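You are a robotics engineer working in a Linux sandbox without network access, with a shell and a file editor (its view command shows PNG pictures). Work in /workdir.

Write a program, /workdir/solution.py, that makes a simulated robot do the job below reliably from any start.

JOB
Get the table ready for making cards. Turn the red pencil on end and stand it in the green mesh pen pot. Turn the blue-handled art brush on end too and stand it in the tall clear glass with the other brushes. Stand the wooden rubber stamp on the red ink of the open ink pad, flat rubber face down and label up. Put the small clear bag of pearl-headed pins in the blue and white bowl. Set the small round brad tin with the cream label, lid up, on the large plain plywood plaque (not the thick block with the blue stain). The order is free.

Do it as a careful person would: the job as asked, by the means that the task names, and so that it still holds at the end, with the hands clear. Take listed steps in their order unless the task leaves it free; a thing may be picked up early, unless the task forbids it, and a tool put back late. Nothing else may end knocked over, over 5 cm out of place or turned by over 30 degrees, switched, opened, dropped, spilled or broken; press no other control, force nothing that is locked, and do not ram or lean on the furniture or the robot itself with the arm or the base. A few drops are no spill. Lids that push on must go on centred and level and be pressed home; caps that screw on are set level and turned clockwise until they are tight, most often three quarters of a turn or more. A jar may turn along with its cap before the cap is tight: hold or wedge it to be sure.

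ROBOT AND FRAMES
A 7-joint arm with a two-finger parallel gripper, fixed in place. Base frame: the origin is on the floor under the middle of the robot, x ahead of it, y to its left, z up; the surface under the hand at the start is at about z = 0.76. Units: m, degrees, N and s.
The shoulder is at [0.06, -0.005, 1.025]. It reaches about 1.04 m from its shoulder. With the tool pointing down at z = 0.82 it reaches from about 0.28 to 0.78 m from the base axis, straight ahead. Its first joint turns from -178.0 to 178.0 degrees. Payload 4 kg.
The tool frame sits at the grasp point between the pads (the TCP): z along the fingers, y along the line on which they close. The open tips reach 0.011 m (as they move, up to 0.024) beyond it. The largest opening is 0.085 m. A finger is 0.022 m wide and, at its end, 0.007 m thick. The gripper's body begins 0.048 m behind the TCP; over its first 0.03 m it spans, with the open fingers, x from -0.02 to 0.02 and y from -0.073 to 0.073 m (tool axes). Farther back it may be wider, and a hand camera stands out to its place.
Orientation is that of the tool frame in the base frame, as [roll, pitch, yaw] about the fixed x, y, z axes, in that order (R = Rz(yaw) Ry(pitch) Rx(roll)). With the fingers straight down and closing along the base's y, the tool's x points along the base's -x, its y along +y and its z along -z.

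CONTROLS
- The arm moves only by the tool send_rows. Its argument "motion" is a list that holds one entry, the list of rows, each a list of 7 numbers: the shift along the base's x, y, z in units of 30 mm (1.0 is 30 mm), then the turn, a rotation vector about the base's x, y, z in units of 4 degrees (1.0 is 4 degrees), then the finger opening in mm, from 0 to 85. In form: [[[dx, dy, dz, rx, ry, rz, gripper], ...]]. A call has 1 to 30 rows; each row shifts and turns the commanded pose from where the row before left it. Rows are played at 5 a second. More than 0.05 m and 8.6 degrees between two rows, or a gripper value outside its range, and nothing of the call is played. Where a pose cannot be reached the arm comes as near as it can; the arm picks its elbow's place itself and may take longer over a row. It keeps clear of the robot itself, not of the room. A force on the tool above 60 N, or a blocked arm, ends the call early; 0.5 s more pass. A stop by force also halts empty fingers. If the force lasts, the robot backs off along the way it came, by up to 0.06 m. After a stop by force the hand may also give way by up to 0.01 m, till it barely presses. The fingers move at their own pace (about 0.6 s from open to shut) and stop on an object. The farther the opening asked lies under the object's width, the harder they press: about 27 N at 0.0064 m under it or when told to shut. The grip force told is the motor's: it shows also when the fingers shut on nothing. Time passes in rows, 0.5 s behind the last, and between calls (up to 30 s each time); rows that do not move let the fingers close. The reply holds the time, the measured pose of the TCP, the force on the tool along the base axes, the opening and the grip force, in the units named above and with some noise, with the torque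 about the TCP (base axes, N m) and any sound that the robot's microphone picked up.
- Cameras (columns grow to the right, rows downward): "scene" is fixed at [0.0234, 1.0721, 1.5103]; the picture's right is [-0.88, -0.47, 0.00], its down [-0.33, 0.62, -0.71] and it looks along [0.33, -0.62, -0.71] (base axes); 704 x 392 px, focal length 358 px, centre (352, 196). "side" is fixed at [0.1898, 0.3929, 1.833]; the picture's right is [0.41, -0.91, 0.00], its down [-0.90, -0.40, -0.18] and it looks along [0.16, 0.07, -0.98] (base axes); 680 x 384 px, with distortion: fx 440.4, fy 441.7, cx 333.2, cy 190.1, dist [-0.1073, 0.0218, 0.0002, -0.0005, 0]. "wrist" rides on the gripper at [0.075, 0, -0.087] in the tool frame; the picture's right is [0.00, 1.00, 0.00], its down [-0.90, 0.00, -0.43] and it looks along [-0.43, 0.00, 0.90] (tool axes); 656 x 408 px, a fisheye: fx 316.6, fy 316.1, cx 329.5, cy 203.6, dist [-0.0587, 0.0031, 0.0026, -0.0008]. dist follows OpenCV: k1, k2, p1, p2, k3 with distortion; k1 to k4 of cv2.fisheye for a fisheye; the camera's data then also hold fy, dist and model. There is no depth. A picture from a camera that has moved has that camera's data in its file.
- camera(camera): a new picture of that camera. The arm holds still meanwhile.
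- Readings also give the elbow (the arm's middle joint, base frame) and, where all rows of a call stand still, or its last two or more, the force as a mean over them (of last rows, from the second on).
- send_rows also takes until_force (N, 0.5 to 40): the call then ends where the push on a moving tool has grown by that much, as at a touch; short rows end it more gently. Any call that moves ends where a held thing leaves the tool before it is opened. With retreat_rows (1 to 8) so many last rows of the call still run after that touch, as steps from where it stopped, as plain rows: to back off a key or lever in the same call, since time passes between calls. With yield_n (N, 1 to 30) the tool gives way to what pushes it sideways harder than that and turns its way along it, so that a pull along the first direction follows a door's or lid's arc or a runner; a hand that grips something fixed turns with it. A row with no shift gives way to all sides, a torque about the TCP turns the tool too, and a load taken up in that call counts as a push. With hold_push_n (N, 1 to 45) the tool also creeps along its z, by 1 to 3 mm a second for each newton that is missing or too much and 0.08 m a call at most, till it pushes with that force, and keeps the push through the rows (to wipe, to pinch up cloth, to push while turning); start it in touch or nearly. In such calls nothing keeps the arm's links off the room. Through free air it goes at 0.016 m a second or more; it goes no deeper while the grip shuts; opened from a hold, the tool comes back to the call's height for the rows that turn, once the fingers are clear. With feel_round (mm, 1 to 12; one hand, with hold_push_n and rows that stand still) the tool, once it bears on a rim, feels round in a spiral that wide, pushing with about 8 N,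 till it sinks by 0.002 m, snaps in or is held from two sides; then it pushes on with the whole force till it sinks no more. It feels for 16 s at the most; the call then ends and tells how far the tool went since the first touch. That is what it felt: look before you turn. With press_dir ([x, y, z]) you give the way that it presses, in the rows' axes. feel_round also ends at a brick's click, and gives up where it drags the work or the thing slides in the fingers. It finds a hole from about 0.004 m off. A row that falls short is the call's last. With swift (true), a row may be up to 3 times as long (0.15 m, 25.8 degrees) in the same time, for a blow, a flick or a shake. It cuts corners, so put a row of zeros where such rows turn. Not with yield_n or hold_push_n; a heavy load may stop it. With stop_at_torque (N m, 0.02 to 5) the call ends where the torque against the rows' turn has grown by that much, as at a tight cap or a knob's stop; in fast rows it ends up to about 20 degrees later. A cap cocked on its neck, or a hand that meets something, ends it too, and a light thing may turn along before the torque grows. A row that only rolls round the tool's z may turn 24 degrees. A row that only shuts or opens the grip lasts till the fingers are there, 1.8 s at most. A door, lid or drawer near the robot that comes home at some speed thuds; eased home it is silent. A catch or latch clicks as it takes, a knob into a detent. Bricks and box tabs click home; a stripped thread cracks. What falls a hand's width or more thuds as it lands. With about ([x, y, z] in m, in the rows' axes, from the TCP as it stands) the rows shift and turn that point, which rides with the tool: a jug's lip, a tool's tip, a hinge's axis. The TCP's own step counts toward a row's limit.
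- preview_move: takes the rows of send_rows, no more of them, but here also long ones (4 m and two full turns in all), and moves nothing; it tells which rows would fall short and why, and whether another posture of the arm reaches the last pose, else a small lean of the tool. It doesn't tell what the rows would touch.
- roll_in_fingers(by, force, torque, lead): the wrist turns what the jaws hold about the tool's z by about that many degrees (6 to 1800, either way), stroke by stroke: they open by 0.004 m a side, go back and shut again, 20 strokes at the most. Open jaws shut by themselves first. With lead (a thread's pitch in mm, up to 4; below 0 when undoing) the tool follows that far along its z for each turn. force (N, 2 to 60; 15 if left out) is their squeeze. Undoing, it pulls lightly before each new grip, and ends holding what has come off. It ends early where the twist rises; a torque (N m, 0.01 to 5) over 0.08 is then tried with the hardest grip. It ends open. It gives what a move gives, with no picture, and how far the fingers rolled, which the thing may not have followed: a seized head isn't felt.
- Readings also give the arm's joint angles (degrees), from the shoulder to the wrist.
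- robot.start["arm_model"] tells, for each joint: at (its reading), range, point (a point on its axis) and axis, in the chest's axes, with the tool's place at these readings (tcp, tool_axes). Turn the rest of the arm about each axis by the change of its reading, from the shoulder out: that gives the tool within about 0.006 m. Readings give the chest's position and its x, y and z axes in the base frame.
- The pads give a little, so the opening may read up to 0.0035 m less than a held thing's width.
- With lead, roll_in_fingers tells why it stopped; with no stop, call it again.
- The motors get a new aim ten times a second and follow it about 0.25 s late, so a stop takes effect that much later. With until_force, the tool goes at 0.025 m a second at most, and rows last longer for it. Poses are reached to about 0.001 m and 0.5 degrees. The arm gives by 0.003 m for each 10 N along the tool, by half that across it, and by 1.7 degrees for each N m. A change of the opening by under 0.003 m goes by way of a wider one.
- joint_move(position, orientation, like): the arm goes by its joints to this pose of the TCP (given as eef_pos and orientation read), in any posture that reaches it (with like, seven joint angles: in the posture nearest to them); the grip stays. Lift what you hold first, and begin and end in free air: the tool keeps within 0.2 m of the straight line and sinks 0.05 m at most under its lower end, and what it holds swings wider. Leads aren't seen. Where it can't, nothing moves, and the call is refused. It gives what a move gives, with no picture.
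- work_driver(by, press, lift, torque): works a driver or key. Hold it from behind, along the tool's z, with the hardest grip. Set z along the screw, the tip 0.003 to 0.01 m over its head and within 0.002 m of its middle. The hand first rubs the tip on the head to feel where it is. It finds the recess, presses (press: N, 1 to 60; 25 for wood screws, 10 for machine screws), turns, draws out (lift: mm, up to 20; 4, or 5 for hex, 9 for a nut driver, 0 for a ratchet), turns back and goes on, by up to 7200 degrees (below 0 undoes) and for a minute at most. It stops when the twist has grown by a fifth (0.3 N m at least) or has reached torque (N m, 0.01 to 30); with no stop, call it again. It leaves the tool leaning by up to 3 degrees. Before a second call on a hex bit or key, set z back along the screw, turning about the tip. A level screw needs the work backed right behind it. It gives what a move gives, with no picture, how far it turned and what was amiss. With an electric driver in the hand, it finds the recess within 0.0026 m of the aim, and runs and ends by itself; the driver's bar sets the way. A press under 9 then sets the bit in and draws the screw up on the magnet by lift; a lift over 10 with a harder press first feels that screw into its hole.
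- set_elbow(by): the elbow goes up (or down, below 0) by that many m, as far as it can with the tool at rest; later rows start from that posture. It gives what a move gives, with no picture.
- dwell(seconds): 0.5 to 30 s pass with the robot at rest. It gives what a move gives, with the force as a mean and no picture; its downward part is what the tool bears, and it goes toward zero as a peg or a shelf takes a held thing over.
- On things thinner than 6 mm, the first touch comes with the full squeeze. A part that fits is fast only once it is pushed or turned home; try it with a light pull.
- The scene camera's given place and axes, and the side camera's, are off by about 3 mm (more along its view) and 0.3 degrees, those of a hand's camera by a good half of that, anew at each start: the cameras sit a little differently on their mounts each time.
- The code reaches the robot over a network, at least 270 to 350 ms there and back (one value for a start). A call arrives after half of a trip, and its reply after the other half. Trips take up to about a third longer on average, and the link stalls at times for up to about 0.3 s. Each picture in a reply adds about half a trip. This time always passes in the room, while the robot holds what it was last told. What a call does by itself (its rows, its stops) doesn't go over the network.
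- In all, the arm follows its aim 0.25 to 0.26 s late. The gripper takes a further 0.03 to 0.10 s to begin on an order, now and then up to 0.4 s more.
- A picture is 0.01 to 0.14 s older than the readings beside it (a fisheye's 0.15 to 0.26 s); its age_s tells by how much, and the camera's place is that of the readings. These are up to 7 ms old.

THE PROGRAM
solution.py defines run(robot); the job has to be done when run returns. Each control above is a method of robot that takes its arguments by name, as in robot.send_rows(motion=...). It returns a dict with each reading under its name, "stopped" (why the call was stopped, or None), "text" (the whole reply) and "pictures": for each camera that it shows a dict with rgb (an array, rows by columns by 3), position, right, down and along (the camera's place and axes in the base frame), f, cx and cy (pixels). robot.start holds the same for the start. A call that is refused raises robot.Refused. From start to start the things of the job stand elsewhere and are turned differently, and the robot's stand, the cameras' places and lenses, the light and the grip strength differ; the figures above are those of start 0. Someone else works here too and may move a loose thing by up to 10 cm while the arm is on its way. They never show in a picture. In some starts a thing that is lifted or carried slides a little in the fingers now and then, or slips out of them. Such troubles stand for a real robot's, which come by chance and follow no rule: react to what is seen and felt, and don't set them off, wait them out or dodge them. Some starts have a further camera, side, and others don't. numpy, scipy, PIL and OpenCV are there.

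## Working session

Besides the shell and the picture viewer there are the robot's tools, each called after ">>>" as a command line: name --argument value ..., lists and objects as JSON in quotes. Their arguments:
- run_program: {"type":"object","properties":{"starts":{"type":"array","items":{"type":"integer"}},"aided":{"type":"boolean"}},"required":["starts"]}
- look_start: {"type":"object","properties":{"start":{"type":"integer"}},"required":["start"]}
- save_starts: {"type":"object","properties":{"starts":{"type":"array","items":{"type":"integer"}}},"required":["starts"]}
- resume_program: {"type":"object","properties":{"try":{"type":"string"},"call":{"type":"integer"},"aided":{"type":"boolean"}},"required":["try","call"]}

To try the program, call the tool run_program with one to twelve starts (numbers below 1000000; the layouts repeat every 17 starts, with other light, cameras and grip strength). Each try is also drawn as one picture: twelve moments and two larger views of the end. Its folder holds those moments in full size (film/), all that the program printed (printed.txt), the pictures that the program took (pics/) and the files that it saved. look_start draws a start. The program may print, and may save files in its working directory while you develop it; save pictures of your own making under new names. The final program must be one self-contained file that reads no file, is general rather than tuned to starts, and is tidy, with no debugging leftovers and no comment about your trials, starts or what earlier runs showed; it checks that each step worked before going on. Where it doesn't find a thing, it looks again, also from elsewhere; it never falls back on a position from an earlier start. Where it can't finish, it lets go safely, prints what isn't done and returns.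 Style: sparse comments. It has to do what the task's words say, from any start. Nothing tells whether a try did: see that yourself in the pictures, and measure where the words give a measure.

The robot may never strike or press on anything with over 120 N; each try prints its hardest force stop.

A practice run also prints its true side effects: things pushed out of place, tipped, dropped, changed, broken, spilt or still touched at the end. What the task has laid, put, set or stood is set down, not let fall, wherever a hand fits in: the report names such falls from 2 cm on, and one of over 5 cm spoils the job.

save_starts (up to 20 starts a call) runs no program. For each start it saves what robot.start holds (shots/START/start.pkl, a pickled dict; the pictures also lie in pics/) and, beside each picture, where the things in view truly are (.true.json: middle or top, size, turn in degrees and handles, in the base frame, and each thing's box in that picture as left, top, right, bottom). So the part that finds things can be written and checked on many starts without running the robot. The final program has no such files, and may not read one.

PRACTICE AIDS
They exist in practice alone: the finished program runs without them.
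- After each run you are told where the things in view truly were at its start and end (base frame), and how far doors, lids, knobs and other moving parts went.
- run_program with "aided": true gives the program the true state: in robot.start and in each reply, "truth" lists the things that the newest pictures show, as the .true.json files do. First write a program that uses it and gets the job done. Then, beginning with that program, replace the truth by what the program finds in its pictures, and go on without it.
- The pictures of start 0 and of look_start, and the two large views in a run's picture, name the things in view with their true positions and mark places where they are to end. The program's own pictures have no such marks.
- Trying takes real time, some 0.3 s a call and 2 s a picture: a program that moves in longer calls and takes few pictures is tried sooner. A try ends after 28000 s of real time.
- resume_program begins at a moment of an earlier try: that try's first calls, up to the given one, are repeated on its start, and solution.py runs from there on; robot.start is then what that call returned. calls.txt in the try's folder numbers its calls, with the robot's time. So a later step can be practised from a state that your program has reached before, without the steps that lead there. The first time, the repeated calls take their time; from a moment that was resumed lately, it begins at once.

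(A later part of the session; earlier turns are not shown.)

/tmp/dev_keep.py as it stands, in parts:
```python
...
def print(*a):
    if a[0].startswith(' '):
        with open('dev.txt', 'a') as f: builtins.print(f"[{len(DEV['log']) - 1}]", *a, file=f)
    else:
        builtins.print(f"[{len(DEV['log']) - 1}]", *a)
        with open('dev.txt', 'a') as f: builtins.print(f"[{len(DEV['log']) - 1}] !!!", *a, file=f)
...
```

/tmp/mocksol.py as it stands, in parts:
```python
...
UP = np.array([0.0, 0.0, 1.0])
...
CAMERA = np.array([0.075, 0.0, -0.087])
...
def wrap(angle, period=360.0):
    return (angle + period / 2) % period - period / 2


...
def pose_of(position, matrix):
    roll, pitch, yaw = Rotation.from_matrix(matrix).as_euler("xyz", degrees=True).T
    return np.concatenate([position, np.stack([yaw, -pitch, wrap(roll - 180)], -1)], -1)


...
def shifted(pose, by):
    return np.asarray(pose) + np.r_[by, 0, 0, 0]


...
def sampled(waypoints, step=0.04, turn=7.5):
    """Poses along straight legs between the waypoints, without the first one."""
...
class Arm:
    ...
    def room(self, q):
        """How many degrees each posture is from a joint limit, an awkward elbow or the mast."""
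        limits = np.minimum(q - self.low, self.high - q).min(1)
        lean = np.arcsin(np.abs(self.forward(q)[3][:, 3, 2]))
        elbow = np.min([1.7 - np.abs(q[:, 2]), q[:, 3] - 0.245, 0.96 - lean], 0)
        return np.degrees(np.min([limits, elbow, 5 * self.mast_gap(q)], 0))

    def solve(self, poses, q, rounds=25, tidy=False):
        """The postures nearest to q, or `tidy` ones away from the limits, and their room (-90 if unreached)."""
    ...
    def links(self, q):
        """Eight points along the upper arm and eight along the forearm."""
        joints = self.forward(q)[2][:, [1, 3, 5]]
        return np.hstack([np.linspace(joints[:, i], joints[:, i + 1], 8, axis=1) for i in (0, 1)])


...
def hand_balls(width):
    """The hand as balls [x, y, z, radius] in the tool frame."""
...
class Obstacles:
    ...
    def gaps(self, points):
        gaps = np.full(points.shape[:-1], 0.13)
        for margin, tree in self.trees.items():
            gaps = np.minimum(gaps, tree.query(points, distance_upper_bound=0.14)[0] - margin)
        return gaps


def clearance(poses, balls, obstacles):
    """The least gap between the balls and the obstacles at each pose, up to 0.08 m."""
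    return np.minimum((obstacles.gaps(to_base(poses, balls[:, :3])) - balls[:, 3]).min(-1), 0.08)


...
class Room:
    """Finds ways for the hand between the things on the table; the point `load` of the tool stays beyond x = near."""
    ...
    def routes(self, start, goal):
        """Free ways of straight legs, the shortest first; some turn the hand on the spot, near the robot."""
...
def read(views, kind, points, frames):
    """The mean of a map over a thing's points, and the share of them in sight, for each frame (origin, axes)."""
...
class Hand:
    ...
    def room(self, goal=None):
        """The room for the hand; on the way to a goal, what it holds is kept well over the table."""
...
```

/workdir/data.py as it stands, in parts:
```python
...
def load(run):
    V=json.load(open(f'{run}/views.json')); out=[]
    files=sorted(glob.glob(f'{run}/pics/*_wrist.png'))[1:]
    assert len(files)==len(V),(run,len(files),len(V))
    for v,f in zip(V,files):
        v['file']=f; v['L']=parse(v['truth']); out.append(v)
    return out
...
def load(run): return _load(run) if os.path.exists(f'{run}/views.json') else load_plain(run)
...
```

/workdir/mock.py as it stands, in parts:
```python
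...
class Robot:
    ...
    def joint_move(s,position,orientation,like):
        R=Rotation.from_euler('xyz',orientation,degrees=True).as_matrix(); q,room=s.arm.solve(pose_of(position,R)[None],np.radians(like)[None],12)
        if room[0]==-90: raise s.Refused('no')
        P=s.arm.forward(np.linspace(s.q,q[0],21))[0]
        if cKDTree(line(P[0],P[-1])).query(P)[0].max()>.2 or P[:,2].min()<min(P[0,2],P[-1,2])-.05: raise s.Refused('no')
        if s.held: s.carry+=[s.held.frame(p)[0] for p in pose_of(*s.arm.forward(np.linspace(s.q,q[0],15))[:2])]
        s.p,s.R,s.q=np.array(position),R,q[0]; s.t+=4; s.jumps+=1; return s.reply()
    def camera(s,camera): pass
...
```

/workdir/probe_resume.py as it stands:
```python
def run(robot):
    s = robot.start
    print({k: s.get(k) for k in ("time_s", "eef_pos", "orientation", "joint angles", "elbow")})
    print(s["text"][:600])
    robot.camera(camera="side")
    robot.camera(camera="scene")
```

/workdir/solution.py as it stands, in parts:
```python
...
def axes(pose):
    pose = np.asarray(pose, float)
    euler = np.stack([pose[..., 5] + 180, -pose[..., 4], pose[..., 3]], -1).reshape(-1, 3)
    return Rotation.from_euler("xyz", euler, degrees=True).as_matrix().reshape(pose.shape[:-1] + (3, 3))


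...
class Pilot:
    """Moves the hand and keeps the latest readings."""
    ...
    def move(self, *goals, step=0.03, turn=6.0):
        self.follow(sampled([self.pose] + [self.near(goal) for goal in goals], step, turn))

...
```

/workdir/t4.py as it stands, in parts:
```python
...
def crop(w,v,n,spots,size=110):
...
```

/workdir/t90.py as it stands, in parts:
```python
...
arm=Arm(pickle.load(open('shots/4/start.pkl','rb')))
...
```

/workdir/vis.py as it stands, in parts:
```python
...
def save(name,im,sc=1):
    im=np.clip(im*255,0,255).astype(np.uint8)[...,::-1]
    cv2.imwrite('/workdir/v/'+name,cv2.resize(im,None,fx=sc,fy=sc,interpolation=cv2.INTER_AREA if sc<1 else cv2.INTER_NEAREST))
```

```bash
cd /workdir && cat final_v3.py > solution.py && cat >> solution.py <<'E'


def run(robot):
    np.set_printoptions(suppress=True, precision=3, linewidth=200)
    pilot = Pilot(robot)
    print("model at", robot.start["arm_model"]["at"], robot.start["arm_model"]["range"])
    goal = pilot.pose.copy()
    pilot.aim = 0.024
    pilot.move(np.r_[goal[:2], 1.16, goal[3:]])
    print("before", np.degrees(pilot.q).round(), pilot.pose)
    t0 = robot.dwell(seconds=0.5)["time_s"]
    like = [35., 12., 0., 105., 0., 42., 0.]
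    matrix = axes(goal)
    try:
        r = robot.joint_move(position=goal[:3].tolist(), orientation=Rotation.from_matrix(matrix).as_euler("xyz", degrees=True).tolist(), like=like)
        print("after", r["time_s"] - t0, r["joint angles"], r["text"][:500])
    except robot.Refused as e:
        print("refused", e)
E
python3 -c "import solution"; for d in runs/03[4-7]_*; do awk '{ if ($4=="joint_move") printf "%.1f\n", $2-p; p=$2 }' $d/calls.txt; done | sort -n | awk '{printf "%s ", $1}'
```

```text
2.1 2.2 2.2 2.3 2.4 2.4 2.5 2.5 2.8 2.9 2.9 3.0 3.1 3.2 3.3 3.3 3.3 3.4 3.5 3.6 3.6 3.6 3.7 3.7 3.7 3.8 3.8 3.8 3.8 3.8 3.9 4.0 4.0 4.0 4.0 4.1 4.1 4.1 4.1 4.1 4.1 4.4 4.4 4.4 4.5 4.5 4.5 4.6 4.6 4.7 4.7 4.7 4.8 4.8 4.8 4.9 5.0 5.0 5.0 5.1 5.1 5.1 5.2 5.2 5.2 5.3 5.4 5.4 5.4 5.5 5.5 5.5 5.6 5.7 5.7 5.7 5.8 5.8 5.8 5.9 5.9 5.9 6.0 6.1 6.2 6.2 6.2 6.2 6.3 6.3 6.5 6.5 6.5 6.6 6.7 6.7 6.7 6.7 6.7 6.8 6.9 7.1 7.2 7.3 7.4 7.4 7.5 7.7 7.7 7.7 7.8 7.8 7.8 7.9 7.9 8.1 8.2 8.2 8.3 8.4 8.4 8.4 8.4 8.4 8.5 8.5 8.6 8.6 8.7 8.8 8.8 8.8 8.8 8.9 8.9 8.9 9.0 9.0 9.1 9.1 9.1 9.2 9.2 9.2 9.2 9.3 9.5 9.5 9.5 9.6 9.6 9.6 9.6 9.7 9.8 9.8 10.0 10.1 10.1 10.2 10.3 10.4 10.5 10.5 11.0 11.3 11.5 11.9 12.0 12.1 12.2 12.7 13.2 13.4 13.4 13.5 13.9 14.3 14.4 14.8 14.8 14.8 14.9 14.9 15.3 16.5 16.5 17.7 
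```

>>> resume_program --try "037_start446" --call 251

```text
start 446: the program ran to its end; ended at 556 s after 3 calls; force stops 0; side effects: none; picture: runs/039_start446/film.png
truly, at the start (base frame, m): pencil middle [0.394, 0.301, 0.764], turned 78.0 degrees; pen pot middle [0.49, 0.306, 0.809], turned -93.0 degrees; art brush middle [0.318, 0.285, 0.765], turned 84.0 degrees; tall glass middle [0.516, 0.131, 0.835], turned -82.0 degrees; rubber stamp middle [0.47, 0.22, 0.774], turned -90.0 degrees; ink pad top [0.676, 0.279, 0.774], turned 93.0 degrees; bag of pearl pins middle [0.485, 0.437, 0.783], turned 115.0 degrees; cereal bowl middle [0.386, 0.697, 0.79], turned 166.0 degrees; round brad tin middle [0.606, 0.472, 0.769], turned -138.0 degrees; plywood plaque middle [0.236, 0.52, 0.764], turned -79.0 degrees; art brush middle [0.525, 0.112, 0.886], turned -64.0 degrees; art brush middle [0.534, 0.12, 0.886], turned -33.0 degrees; art brush middle [0.528, 0.147, 0.884], turned 13.0 degrees; cream mount board middle [0.5, 0.0, 0.761], turned -81.0 degrees
truly, at the end (base frame, m): pencil middle [0.513, 0.327, 0.85], turned -136.0 degrees; pen pot middle [0.49, 0.306, 0.809], turned -93.0 degrees; art brush middle [0.497, 0.139, 0.885], turned 157.0 degrees; tall glass middle [0.516, 0.131, 0.835], turned -82.0 degrees; rubber stamp middle [0.675, 0.279, 0.788], turned -87.0 degrees; ink pad top [0.677, 0.279, 0.774], turned 93.0 degrees; bag of pearl pins middle [0.385, 0.696, 0.804], turned -30.0 degrees; cereal bowl middle [0.385, 0.697, 0.79], turned 167.0 degrees; round brad tin middle [0.234, 0.52, 0.778], turned -107.0 degrees; plywood plaque middle [0.236, 0.52, 0.764], turned -79.0 degrees; art brush middle [0.529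, 0.146, 0.884], turned 13.0 degrees; art brush middle [0.534, 0.12, 0.886], turned -33.0 degrees; art brush middle [0.525, 0.112, 0.886], turned -64.0 degrees; ink pad middle [0.641, 0.277, 0.768], turned 93.0 degrees; cream mount board middle [0.5, 0.0, 0.761], turned -81.0 degrees; brad middle [0.24, 0.496, 0.777], turned 107.0 degrees
model at [-123.44, -28.88, -69.68, 83.48, -28.05, 105.45, -131.73] [[-175.0, 175.0], [-126.0, 126.0], [-175.0, 175.0], [2.0, 145.0], [-175.0, 175.0], [-117.0, 117.0], [-175.0, 175.0]]
before [  95.   35.  110.   84.  132.  -91. -139.] [ 0.441  0.271  1.163 35.3   20.6    0.1  ]
after 12.200000000000045 [35.8, 12.1, 0.9, 107.7, -0.7, 39.2, 0.6] time_s: 556.2
eef_pos: [0.445, 0.2729, 0.9907]
orientation: [-179.8, -20.9, 35.0]
ft_force: [-0.5, -1.0, 0.5]
moment: [0.02, 0.01, 0.0]
grip_width: 0.0241
grasp_force: 0.1
joint angles: [35.8, 12.1, 0.9, 107.7, -0.7, 39.2, 0.6]
elbow: [0.1343, 0.0449, 1.4363]
chest position: [-0.0, -0.0001, 1.0248]
chest axes: [[1.0, 0.0, 0.0], [0.0, 1.0, 0.0], [0.0, 0.0, 1.0]]
```

```bash
cd /workdir && cp solution.py probe_resume.py && cp final_v3.py solution.py
```

```text
(no output)
```

```bash
cd /workdir && cat final_v3.py > solution.py && cat >> solution.py <<'E'


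def run(robot):
    np.set_printoptions(suppress=True, precision=3, linewidth=200)
    s = robot.start
    print({k: s.get(k) for k in ("time_s", "eef_pos", "orientation", "joint angles", "elbow")})
    goal = np.array([0.445, 0.273, 0.991, 35.27, 20.7, 0.0])
    r = robot.joint_move(position=goal[:3].tolist(), orientation=Rotation.from_matrix(axes(goal)).as_euler("xyz", degrees=True).tolist(), like=[35., 12., 0., 108., 0., 39., 0.])
    print("after", r["time_s"], r["joint angles"])
E
python3 -c "import solution"
```

```text
(no output)
```

>>> resume_program --try "037_start446" --call 253

```text
start 446: the program ran to its end; ended at 555 s after 1 calls; force stops 0; side effects: none; picture: runs/040_start446/film.png
truly, at the start (base frame, m): pencil middle [0.394, 0.301, 0.764], turned 78.0 degrees; pen pot middle [0.49, 0.306, 0.809], turned -93.0 degrees; art brush middle [0.318, 0.285, 0.765], turned 84.0 degrees; tall glass middle [0.516, 0.131, 0.835], turned -82.0 degrees; rubber stamp middle [0.47, 0.22, 0.774], turned -90.0 degrees; ink pad top [0.676, 0.279, 0.774], turned 93.0 degrees; bag of pearl pins middle [0.485, 0.437, 0.783], turned 115.0 degrees; cereal bowl middle [0.386, 0.697, 0.79], turned 166.0 degrees; round brad tin middle [0.606, 0.472, 0.769], turned -138.0 degrees; plywood plaque middle [0.236, 0.52, 0.764], turned -79.0 degrees; art brush middle [0.525, 0.112, 0.886], turned -64.0 degrees; art brush middle [0.534, 0.12, 0.886], turned -33.0 degrees; art brush middle [0.528, 0.147, 0.884], turned 13.0 degrees; cream mount board middle [0.5, 0.0, 0.761], turned -81.0 degrees
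truly, at the end (base frame, m): pencil middle [0.513, 0.327, 0.85], turned -136.0 degrees; pen pot middle [0.49, 0.306, 0.809], turned -93.0 degrees; art brush middle [0.497, 0.139, 0.885], turned 157.0 degrees; tall glass middle [0.516, 0.131, 0.835], turned -82.0 degrees; rubber stamp middle [0.675, 0.279, 0.788], turned -87.0 degrees; ink pad top [0.677, 0.279, 0.774], turned 93.0 degrees; bag of pearl pins middle [0.385, 0.696, 0.804], turned -30.0 degrees; cereal bowl middle [0.385, 0.697, 0.79], turned 167.0 degrees; round brad tin middle [0.234, 0.52, 0.778], turned -107.0 degrees; plywood plaque middle [0.236, 0.52, 0.764], turned -79.0 degrees; art brush middle [0.529, 0.146, 0.884], turned 13.0 degrees; art brush middle [0.534, 0.12, 0.886], turned -33.0 degrees; art brush middle [0.525, 0.112, 0.886], turned -64.0 degrees; ink pad middle [0.641, 0.277, 0.768], turned 93.0 degrees; cream mount board middle [0.5, 0.0, 0.761], turned -81.0 degrees; brad tin lid middle [0.234, 0.52, 0.786], turned -107.0 degrees
{'time_s': 542.4, 'eef_pos': [0.4416, 0.271, 1.1636], 'orientation': [180.0, -20.7, 35.3], 'joint angles': [95.0, 34.9, 110.2, 83.6, 131.8, -91.4, -138.8], 'elbow': [0.0515, 0.2472, 1.3642]}
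after 554.6 [37.6, 12.1, 2.6, 107.5, -0.5, 39.6, 0.4]
```

```bash
cd /workdir && cp final_v3.py solution.py
```

```text
(no output)
```

```bash
cd /workdir && cat > solution.py <<'E'
def run(robot):
    s = robot.start
    print({k: s.get(k) for k in ("time_s", "eef_pos", "orientation", "joint angles", "elbow")})
    print(s["text"][:700])
E
```

```text
(no output)
```

>>> resume_program --try "037_start446" --call 254

```text
start 446: the program ran to its end; ended at 555 s after 0 calls; force stops 0; side effects: none; picture: runs/041_start446/film.png
truly, at the start (base frame, m): pencil middle [0.394, 0.301, 0.764], turned 78.0 degrees; pen pot middle [0.49, 0.306, 0.809], turned -93.0 degrees; art brush middle [0.318, 0.285, 0.765], turned 84.0 degrees; tall glass middle [0.516, 0.131, 0.835], turned -82.0 degrees; rubber stamp middle [0.47, 0.22, 0.774], turned -90.0 degrees; ink pad top [0.676, 0.279, 0.774], turned 93.0 degrees; bag of pearl pins middle [0.485, 0.437, 0.783], turned 115.0 degrees; cereal bowl middle [0.386, 0.697, 0.79], turned 166.0 degrees; round brad tin middle [0.606, 0.472, 0.769], turned -138.0 degrees; plywood plaque middle [0.236, 0.52, 0.764], turned -79.0 degrees; art brush middle [0.525, 0.112, 0.886], turned -64.0 degrees; art brush middle [0.534, 0.12, 0.886], turned -33.0 degrees; art brush middle [0.528, 0.147, 0.884], turned 13.0 degrees; cream mount board middle [0.5, 0.0, 0.761], turned -81.0 degrees
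truly, at the end (base frame, m): pencil middle [0.513, 0.327, 0.85], turned -136.0 degrees; pen pot middle [0.49, 0.306, 0.809], turned -93.0 degrees; art brush middle [0.497, 0.139, 0.885], turned 157.0 degrees; tall glass middle [0.516, 0.131, 0.835], turned -82.0 degrees; rubber stamp middle [0.675, 0.279, 0.788], turned -87.0 degrees; ink pad top [0.677, 0.279, 0.774], turned 93.0 degrees; bag of pearl pins middle [0.385, 0.696, 0.804], turned -30.0 degrees; cereal bowl middle [0.385, 0.697, 0.79], turned 167.0 degrees; round brad tin middle [0.234, 0.52, 0.778], turned -107.0 degrees; plywood plaque middle [0.236, 0.52, 0.764], turned -79.0 degrees; art brush middle [0.529, 0.146, 0.884], turned 13.0 degrees; art brush middle [0.534, 0.12, 0.886], turned -33.0 degrees; art brush middle [0.525, 0.112, 0.886], turned -64.0 degrees; ink pad middle [0.641, 0.277, 0.768], turned 93.0 degrees; cream mount board middle [0.5, 0.0, 0.761], turned -81.0 degrees; brad tin lid middle [0.234, 0.52, 0.786], turned -107.0 degrees
{'time_s': 554.8, 'eef_pos': [0.4431, 0.2722, 0.9921], 'orientation': [180.0, -20.7, 35.5], 'joint angles': [37.3, 11.9, 2.6, 107.6, -1.1, 39.9, 1.3], 'elbow': [0.1305, 0.0492, 1.4352]}
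time_s: 554.8
eef_pos: [0.4431, 0.2722, 0.9921]
orientation: [180.0, -20.7, 35.5]
ft_force: [0.2, -0.3, -0.8]
moment: [0.0, -0.01, 0.03]
grip_width: 0.0242
grasp_force: 0.2
joint angles: [37.3, 11.9, 2.6, 107.6, -1.1, 39.9, 1.3]
elbow: [0.1305, 0.0492, 1.4352]
chest position: [-0.0, -0.0001, 1.0248]
chest axes: [[1.0, 0.0, 0.0], [0.0, 1.0, 0.0], [0.0, 0.0, 1.0]]
```

```bash
cd /workdir && cp final_v3.py solution.py
```

```text
(no output)
```

```bash
cd /workdir && python3 - <<'E'
from PIL import Image, ImageDraw
import json, numpy as np
d='runs/037_start446/pics/'
items=[(240,(400,170,656,340)),(295,(400,170,656,340)),(250,(450,100,656,270)),(255,(470,240,656,408)),(259,(470,240,656,408)),(274,(0,0,256,170)),(276,(0,0,256,170)),(281,(0,0,256,170))]
W=Image.new('RGB',(3*640,3*425))
glass=np.array([.516,.131,.76])
def rod(mid):
    mid=np.array(mid); dd=mid[:2]-glass[:2]; u=np.r_[dd/np.linalg.norm(dd)*.11,1]; u/=np.linalg.norm(u); return [mid+t*u for t in (0,.05,.11)]
pts=[p for m in ([.529,.146,.884],[.534,.12,.886],[.525,.112,.886],[.497,.139,.885]) for p in rod(m)]
for i,(n,box) in enumerate(items):
    im=Image.open(d+f'{n}_wrist.png').convert('RGB'); j=json.load(open(d+f'{n}_wrist.json'))
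    M=np.array([j['right'],j['down'],j['along']]); c=im.crop(box); s=2.5; c=c.resize((int(c.width*s),int(c.height*s)),Image.LANCZOS); D=ImageDraw.Draw(c)
    for k,p in enumerate(pts):
        l=M@(p-j['position']); a=np.hypot(l[0],l[1]); t=np.arctan2(a,l[2]); b=t*np.polyval([*j['dist'][::-1],1],t*t)
        x,y=l[0]*b/a*j['f']+j['cx'],l[1]*b/a*j['fy']+j['cy']; x,y=(x-box[0])*s,(y-box[1])*s
        D.ellipse((x-3,y-3,x+3,y+3),outline='lime' if k<9 else 'cyan')
    D.text((3,3),str(n),fill='yellow'); W.paste(c,((i%3)*640,(i//3)*425))
W.save('v/m446.png')
E
```

```text
(no output)
```

View /workdir/v/m446.png

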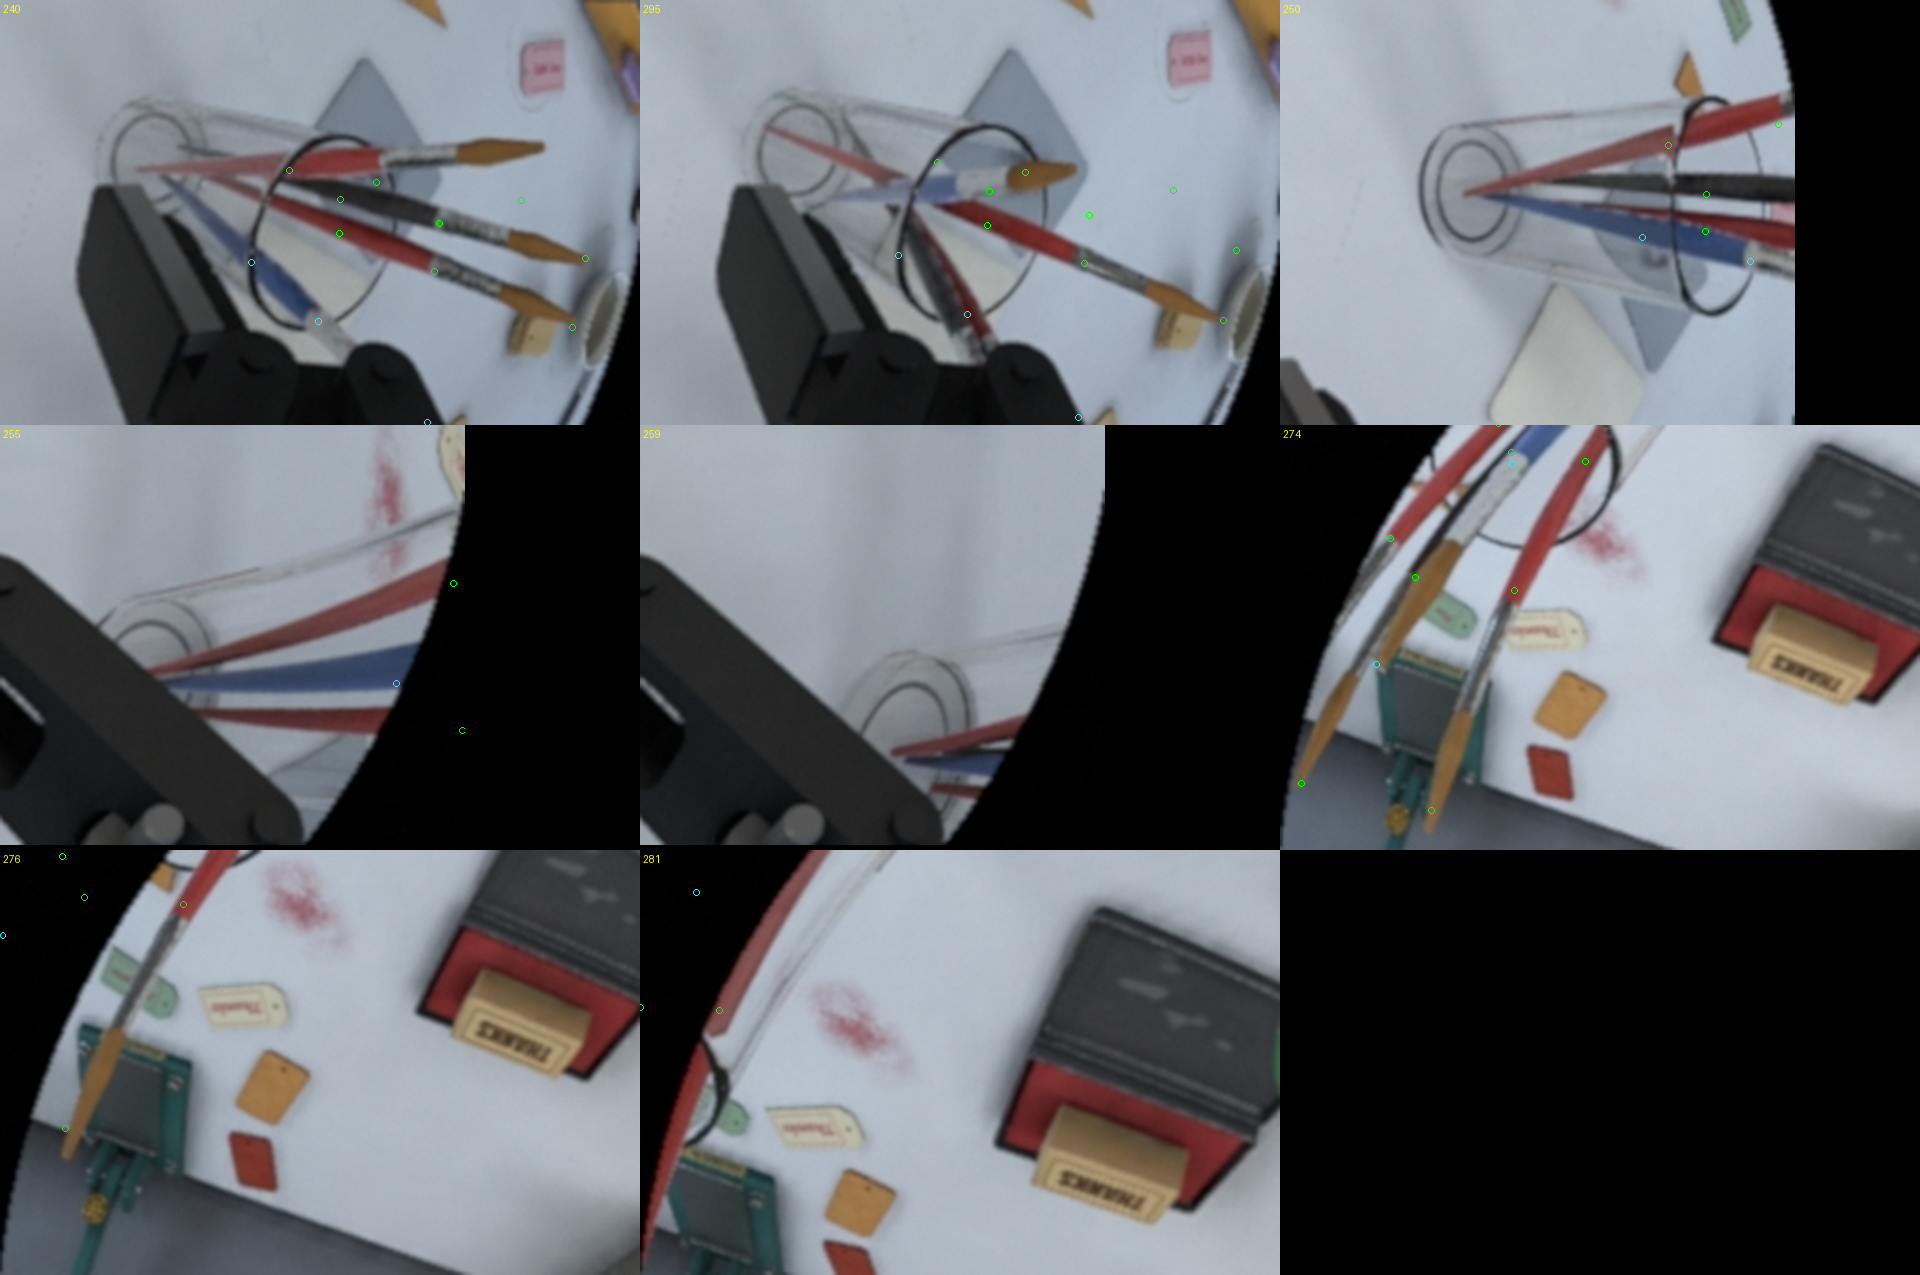

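```bash
cd /workdir && cat > solution.py <<'E'
def run(robot):
    s = robot.start
    print({k: s.get(k) for k in ("time_s", "eef_pos", "grip_width")})
    robot.dwell(seconds=20)
    robot.camera(camera="wrist")
E
```

```text
(no output)
```

>>> resume_program --try "037_start446" --call 257

```text
start 446: the program ran to its end; ended at 579 s after 2 calls; force stops 0; side effects: none; picture: runs/042_start446/film.png
truly, at the start (base frame, m): pencil middle [0.394, 0.301, 0.764], turned 78.0 degrees; pen pot middle [0.49, 0.306, 0.809], turned -93.0 degrees; art brush middle [0.318, 0.285, 0.765], turned 84.0 degrees; tall glass middle [0.516, 0.131, 0.835], turned -82.0 degrees; rubber stamp middle [0.47, 0.22, 0.774], turned -90.0 degrees; ink pad top [0.676, 0.279, 0.774], turned 93.0 degrees; bag of pearl pins middle [0.485, 0.437, 0.783], turned 115.0 degrees; cereal bowl middle [0.386, 0.697, 0.79], turned 166.0 degrees; round brad tin middle [0.606, 0.472, 0.769], turned -138.0 degrees; plywood plaque middle [0.236, 0.52, 0.764], turned -79.0 degrees; art brush middle [0.525, 0.112, 0.886], turned -64.0 degrees; art brush middle [0.534, 0.12, 0.886], turned -33.0 degrees; art brush middle [0.528, 0.147, 0.884], turned 13.0 degrees; cream mount board middle [0.5, 0.0, 0.761], turned -81.0 degrees
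truly, at the end (base frame, m): pencil middle [0.513, 0.327, 0.85], turned -136.0 degrees; pen pot middle [0.49, 0.306, 0.809], turned -93.0 degrees; art brush middle [0.497, 0.139, 0.885], turned 157.0 degrees; tall glass middle [0.516, 0.131, 0.835], turned -82.0 degrees; rubber stamp middle [0.675, 0.279, 0.788], turned -87.0 degrees; ink pad top [0.677, 0.279, 0.774], turned 93.0 degrees; bag of pearl pins middle [0.385, 0.696, 0.804], turned -30.0 degrees; cereal bowl middle [0.385, 0.697, 0.79], turned 167.0 degrees; round brad tin middle [0.234, 0.52, 0.778], turned -107.0 degrees; plywood plaque middle [0.236, 0.52, 0.764], turned -79.0 degrees; art brush middle [0.529, 0.146, 0.884], turned 13.0 degrees; art brush middle [0.534, 0.12, 0.886], turned -33.0 degrees; art brush middle [0.525, 0.112, 0.886], turned -64.0 degrees; ink pad middle [0.641, 0.277, 0.768], turned 93.0 degrees; cream mount board middle [0.5, 0.0, 0.761], turned -81.0 degrees; brad tin lid middle [0.234, 0.52, 0.786], turned -107.0 degrees
{'time_s': 557.7, 'eef_pos': [0.443, 0.2721, 0.9919], 'grip_width': 0.0853}
```

```bash
cd /workdir && cp final_v3.py solution.py
```

```text
(no output)
```

```bash
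cd /workdir && export OMP_NUM_THREADS=1 OPENBLAS_NUM_THREADS=1 && cat > t91.py <<'E'
exec(open('t90.py').read().split('for n,(leave')[0])
import json
def pose_from(n):
    j=json.load(open(f'runs/037_start446/pics/{n}_wrist.json')); M=np.array([j['right'],j['down'],j['along']]).T
    C=np.array([[0,1,0],[-.90,0,-.43],[-.43,0,.90]]); C=(C/np.linalg.norm(C,axis=1,keepdims=True)).T
    R=Rotation.from_matrix(M@C.T).as_matrix(); return pose_of(np.array(j['position'])-R@CAMERA,R)
low=pose_from(284); start=shifted(low,.07*UP); goal=pose.copy(); print('start',start,'goal',goal)
b=hand_balls(.024); room=Room(b,ob,.68)
print('clearance at the placing',[clearance(pose_from(n)[None],b,gl)[0].round(3) for n in (274,276,278,281,284)], clearance(start[None],b,gl).round(3))
goal[3]=start[3]+wrap(goal[3]-start[3])
for r in room.routes(start,goal)[:12]:
    P=sampled(r,.01,2.); Q=[q]
    for p in P[::-1]: Q.append(arm.solve(p[None],Q[-1][None],6)[0][0])
    Q=np.array(Q[1:]); c=clearance(P,b,gl)
    print('rows',len(sampled(r,.045,8.)),'turn',round(r[-1][3]-start[3]),'top',round(max(p[2] for p in r),2),'hand',c.min().round(3),'links',gl.gaps(arm.links(Q)).min().round(3),'q0',np.degrees(Q[-1]).round())
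E
python3 t91.py
```

```text
[ 0.445  0.273  0.991 35.27  20.699  0.01 ] [-2.597]
start [   0.502    0.316    0.984 -136.4    -36.224   -0.2  ] goal [ 0.445  0.273  0.991 35.27  20.699  0.01 ]
clearance at the placing [np.float64(0.08), np.float64(0.08), np.float64(0.08), np.float64(0.068), np.float64(0.062)] [0.08]
rows 27 turn 172 top 1.03 hand 0.077 links 0.13 q0 [  86.   54.  103.  113.   92.  -78. -175.]
rows 27 turn 172 top 1.03 hand 0.08 links 0.13 q0 [  86.   54.  103.  113.   92.  -78. -175.]
rows 27 turn 172 top 1.03 hand 0.046 links 0.13 q0 [  86.   54.  103.  113.   92.  -78. -175.]
rows 30 turn 172 top 0.99 hand 0.072 links 0.13 q0 [  87.   52.  101.  116.   92.  -74. -175.]
rows 29 turn -188 top 1.03 hand 0.08 links 0.13 q0 [ 58.  17.  33. 112. 133. -25.  53.]
rows 29 turn -188 top 1.03 hand 0.08 links 0.13 q0 [ 58.  17.  34. 112. 133. -25.  54.]
rows 30 turn 172 top 1.03 hand 0.08 links 0.13 q0 [  87.   53.  102.  116.   92.  -76. -175.]
rows 30 turn 172 top 1.03 hand 0.08 links 0.13 q0 [  87.   53.  102.  116.   92.  -76. -175.]
rows 28 turn 172 top 1.07 hand 0.08 links 0.13 q0 [  86.   53.  103.  113.   93.  -77. -175.]
rows 28 turn 172 top 1.07 hand 0.08 links 0.13 q0 [  86.   53.  103.  113.   93.  -77. -175.]
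rows 28 turn 172 top 1.07 hand 0.069 links 0.13 q0 [  86.   53.  103.  113.   93.  -77. -175.]
rows 30 turn 172 top 0.99 hand 0.06 links 0.13 q0 [  87.   52.  101.  116.   92.  -74. -175.]
```

```bash
cd /workdir && cmp solution.py final_v3.py && cmp solution.py runs/037_start987654/solution.py && cmp solution.py runs/036_start430/solution.py && echo "solution.py is the tested file"; python3 - <<'E'
import glob
from PIL import Image, ImageDraw
ds=sorted(glob.glob('runs/036_start*'))+sorted(glob.glob('runs/037_start*'))
W=Image.new('RGB',(6*320,4*180))
for i,d in enumerate(ds):
    fs=sorted(glob.glob(d+'/pics/*_wrist.png'))[-2:]
    for k,f in enumerate(fs):
        c=Image.open(f).convert('RGB').crop((228,40,428,265)).resize((160,180)); ImageDraw.Draw(c).text((3,3),d.split('start')[1],fill='red'); W.paste(c,((i%6)*320+k*160,(i//6)*180))
W.save('v/ends.png')
E
grep -lE "slipped|held thing left" runs/03[67]_start*/printed.txt | wc -l; grep -lE "slipped|held thing left" runs/03[67]_start*/printed.txt
```

```text
solution.py is the tested file
7
runs/036_start433/printed.txt
runs/036_start435/printed.txt
runs/036_start436/printed.txt
runs/037_start442/printed.txt
runs/037_start443/printed.txt
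runs/037_start445/printed.txt
runs/037_start987654/printed.txt
```

View /workdir/v/ends.png

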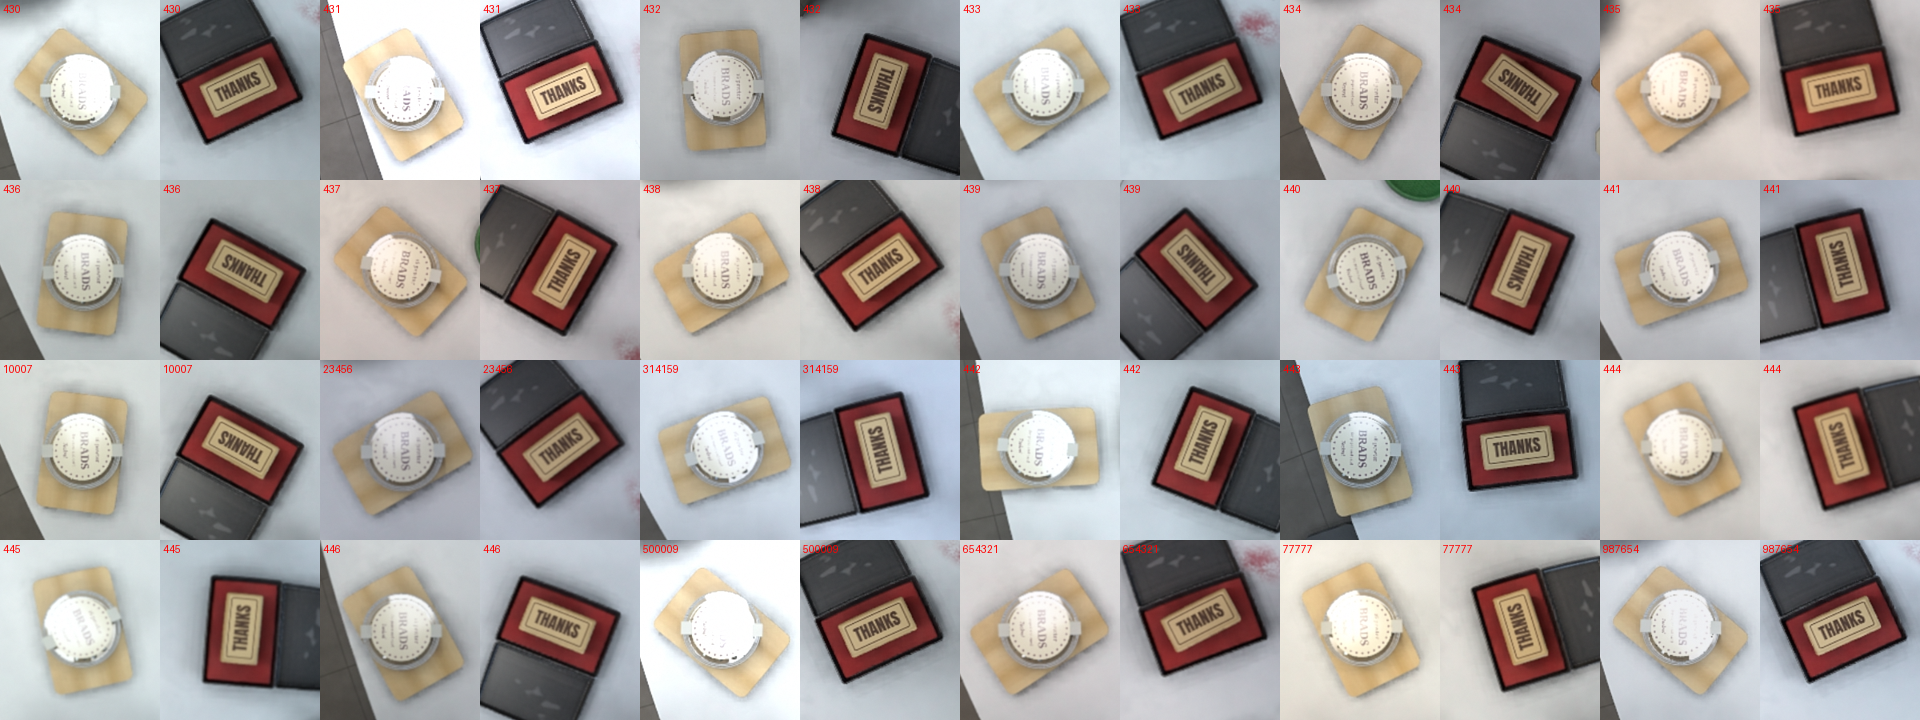

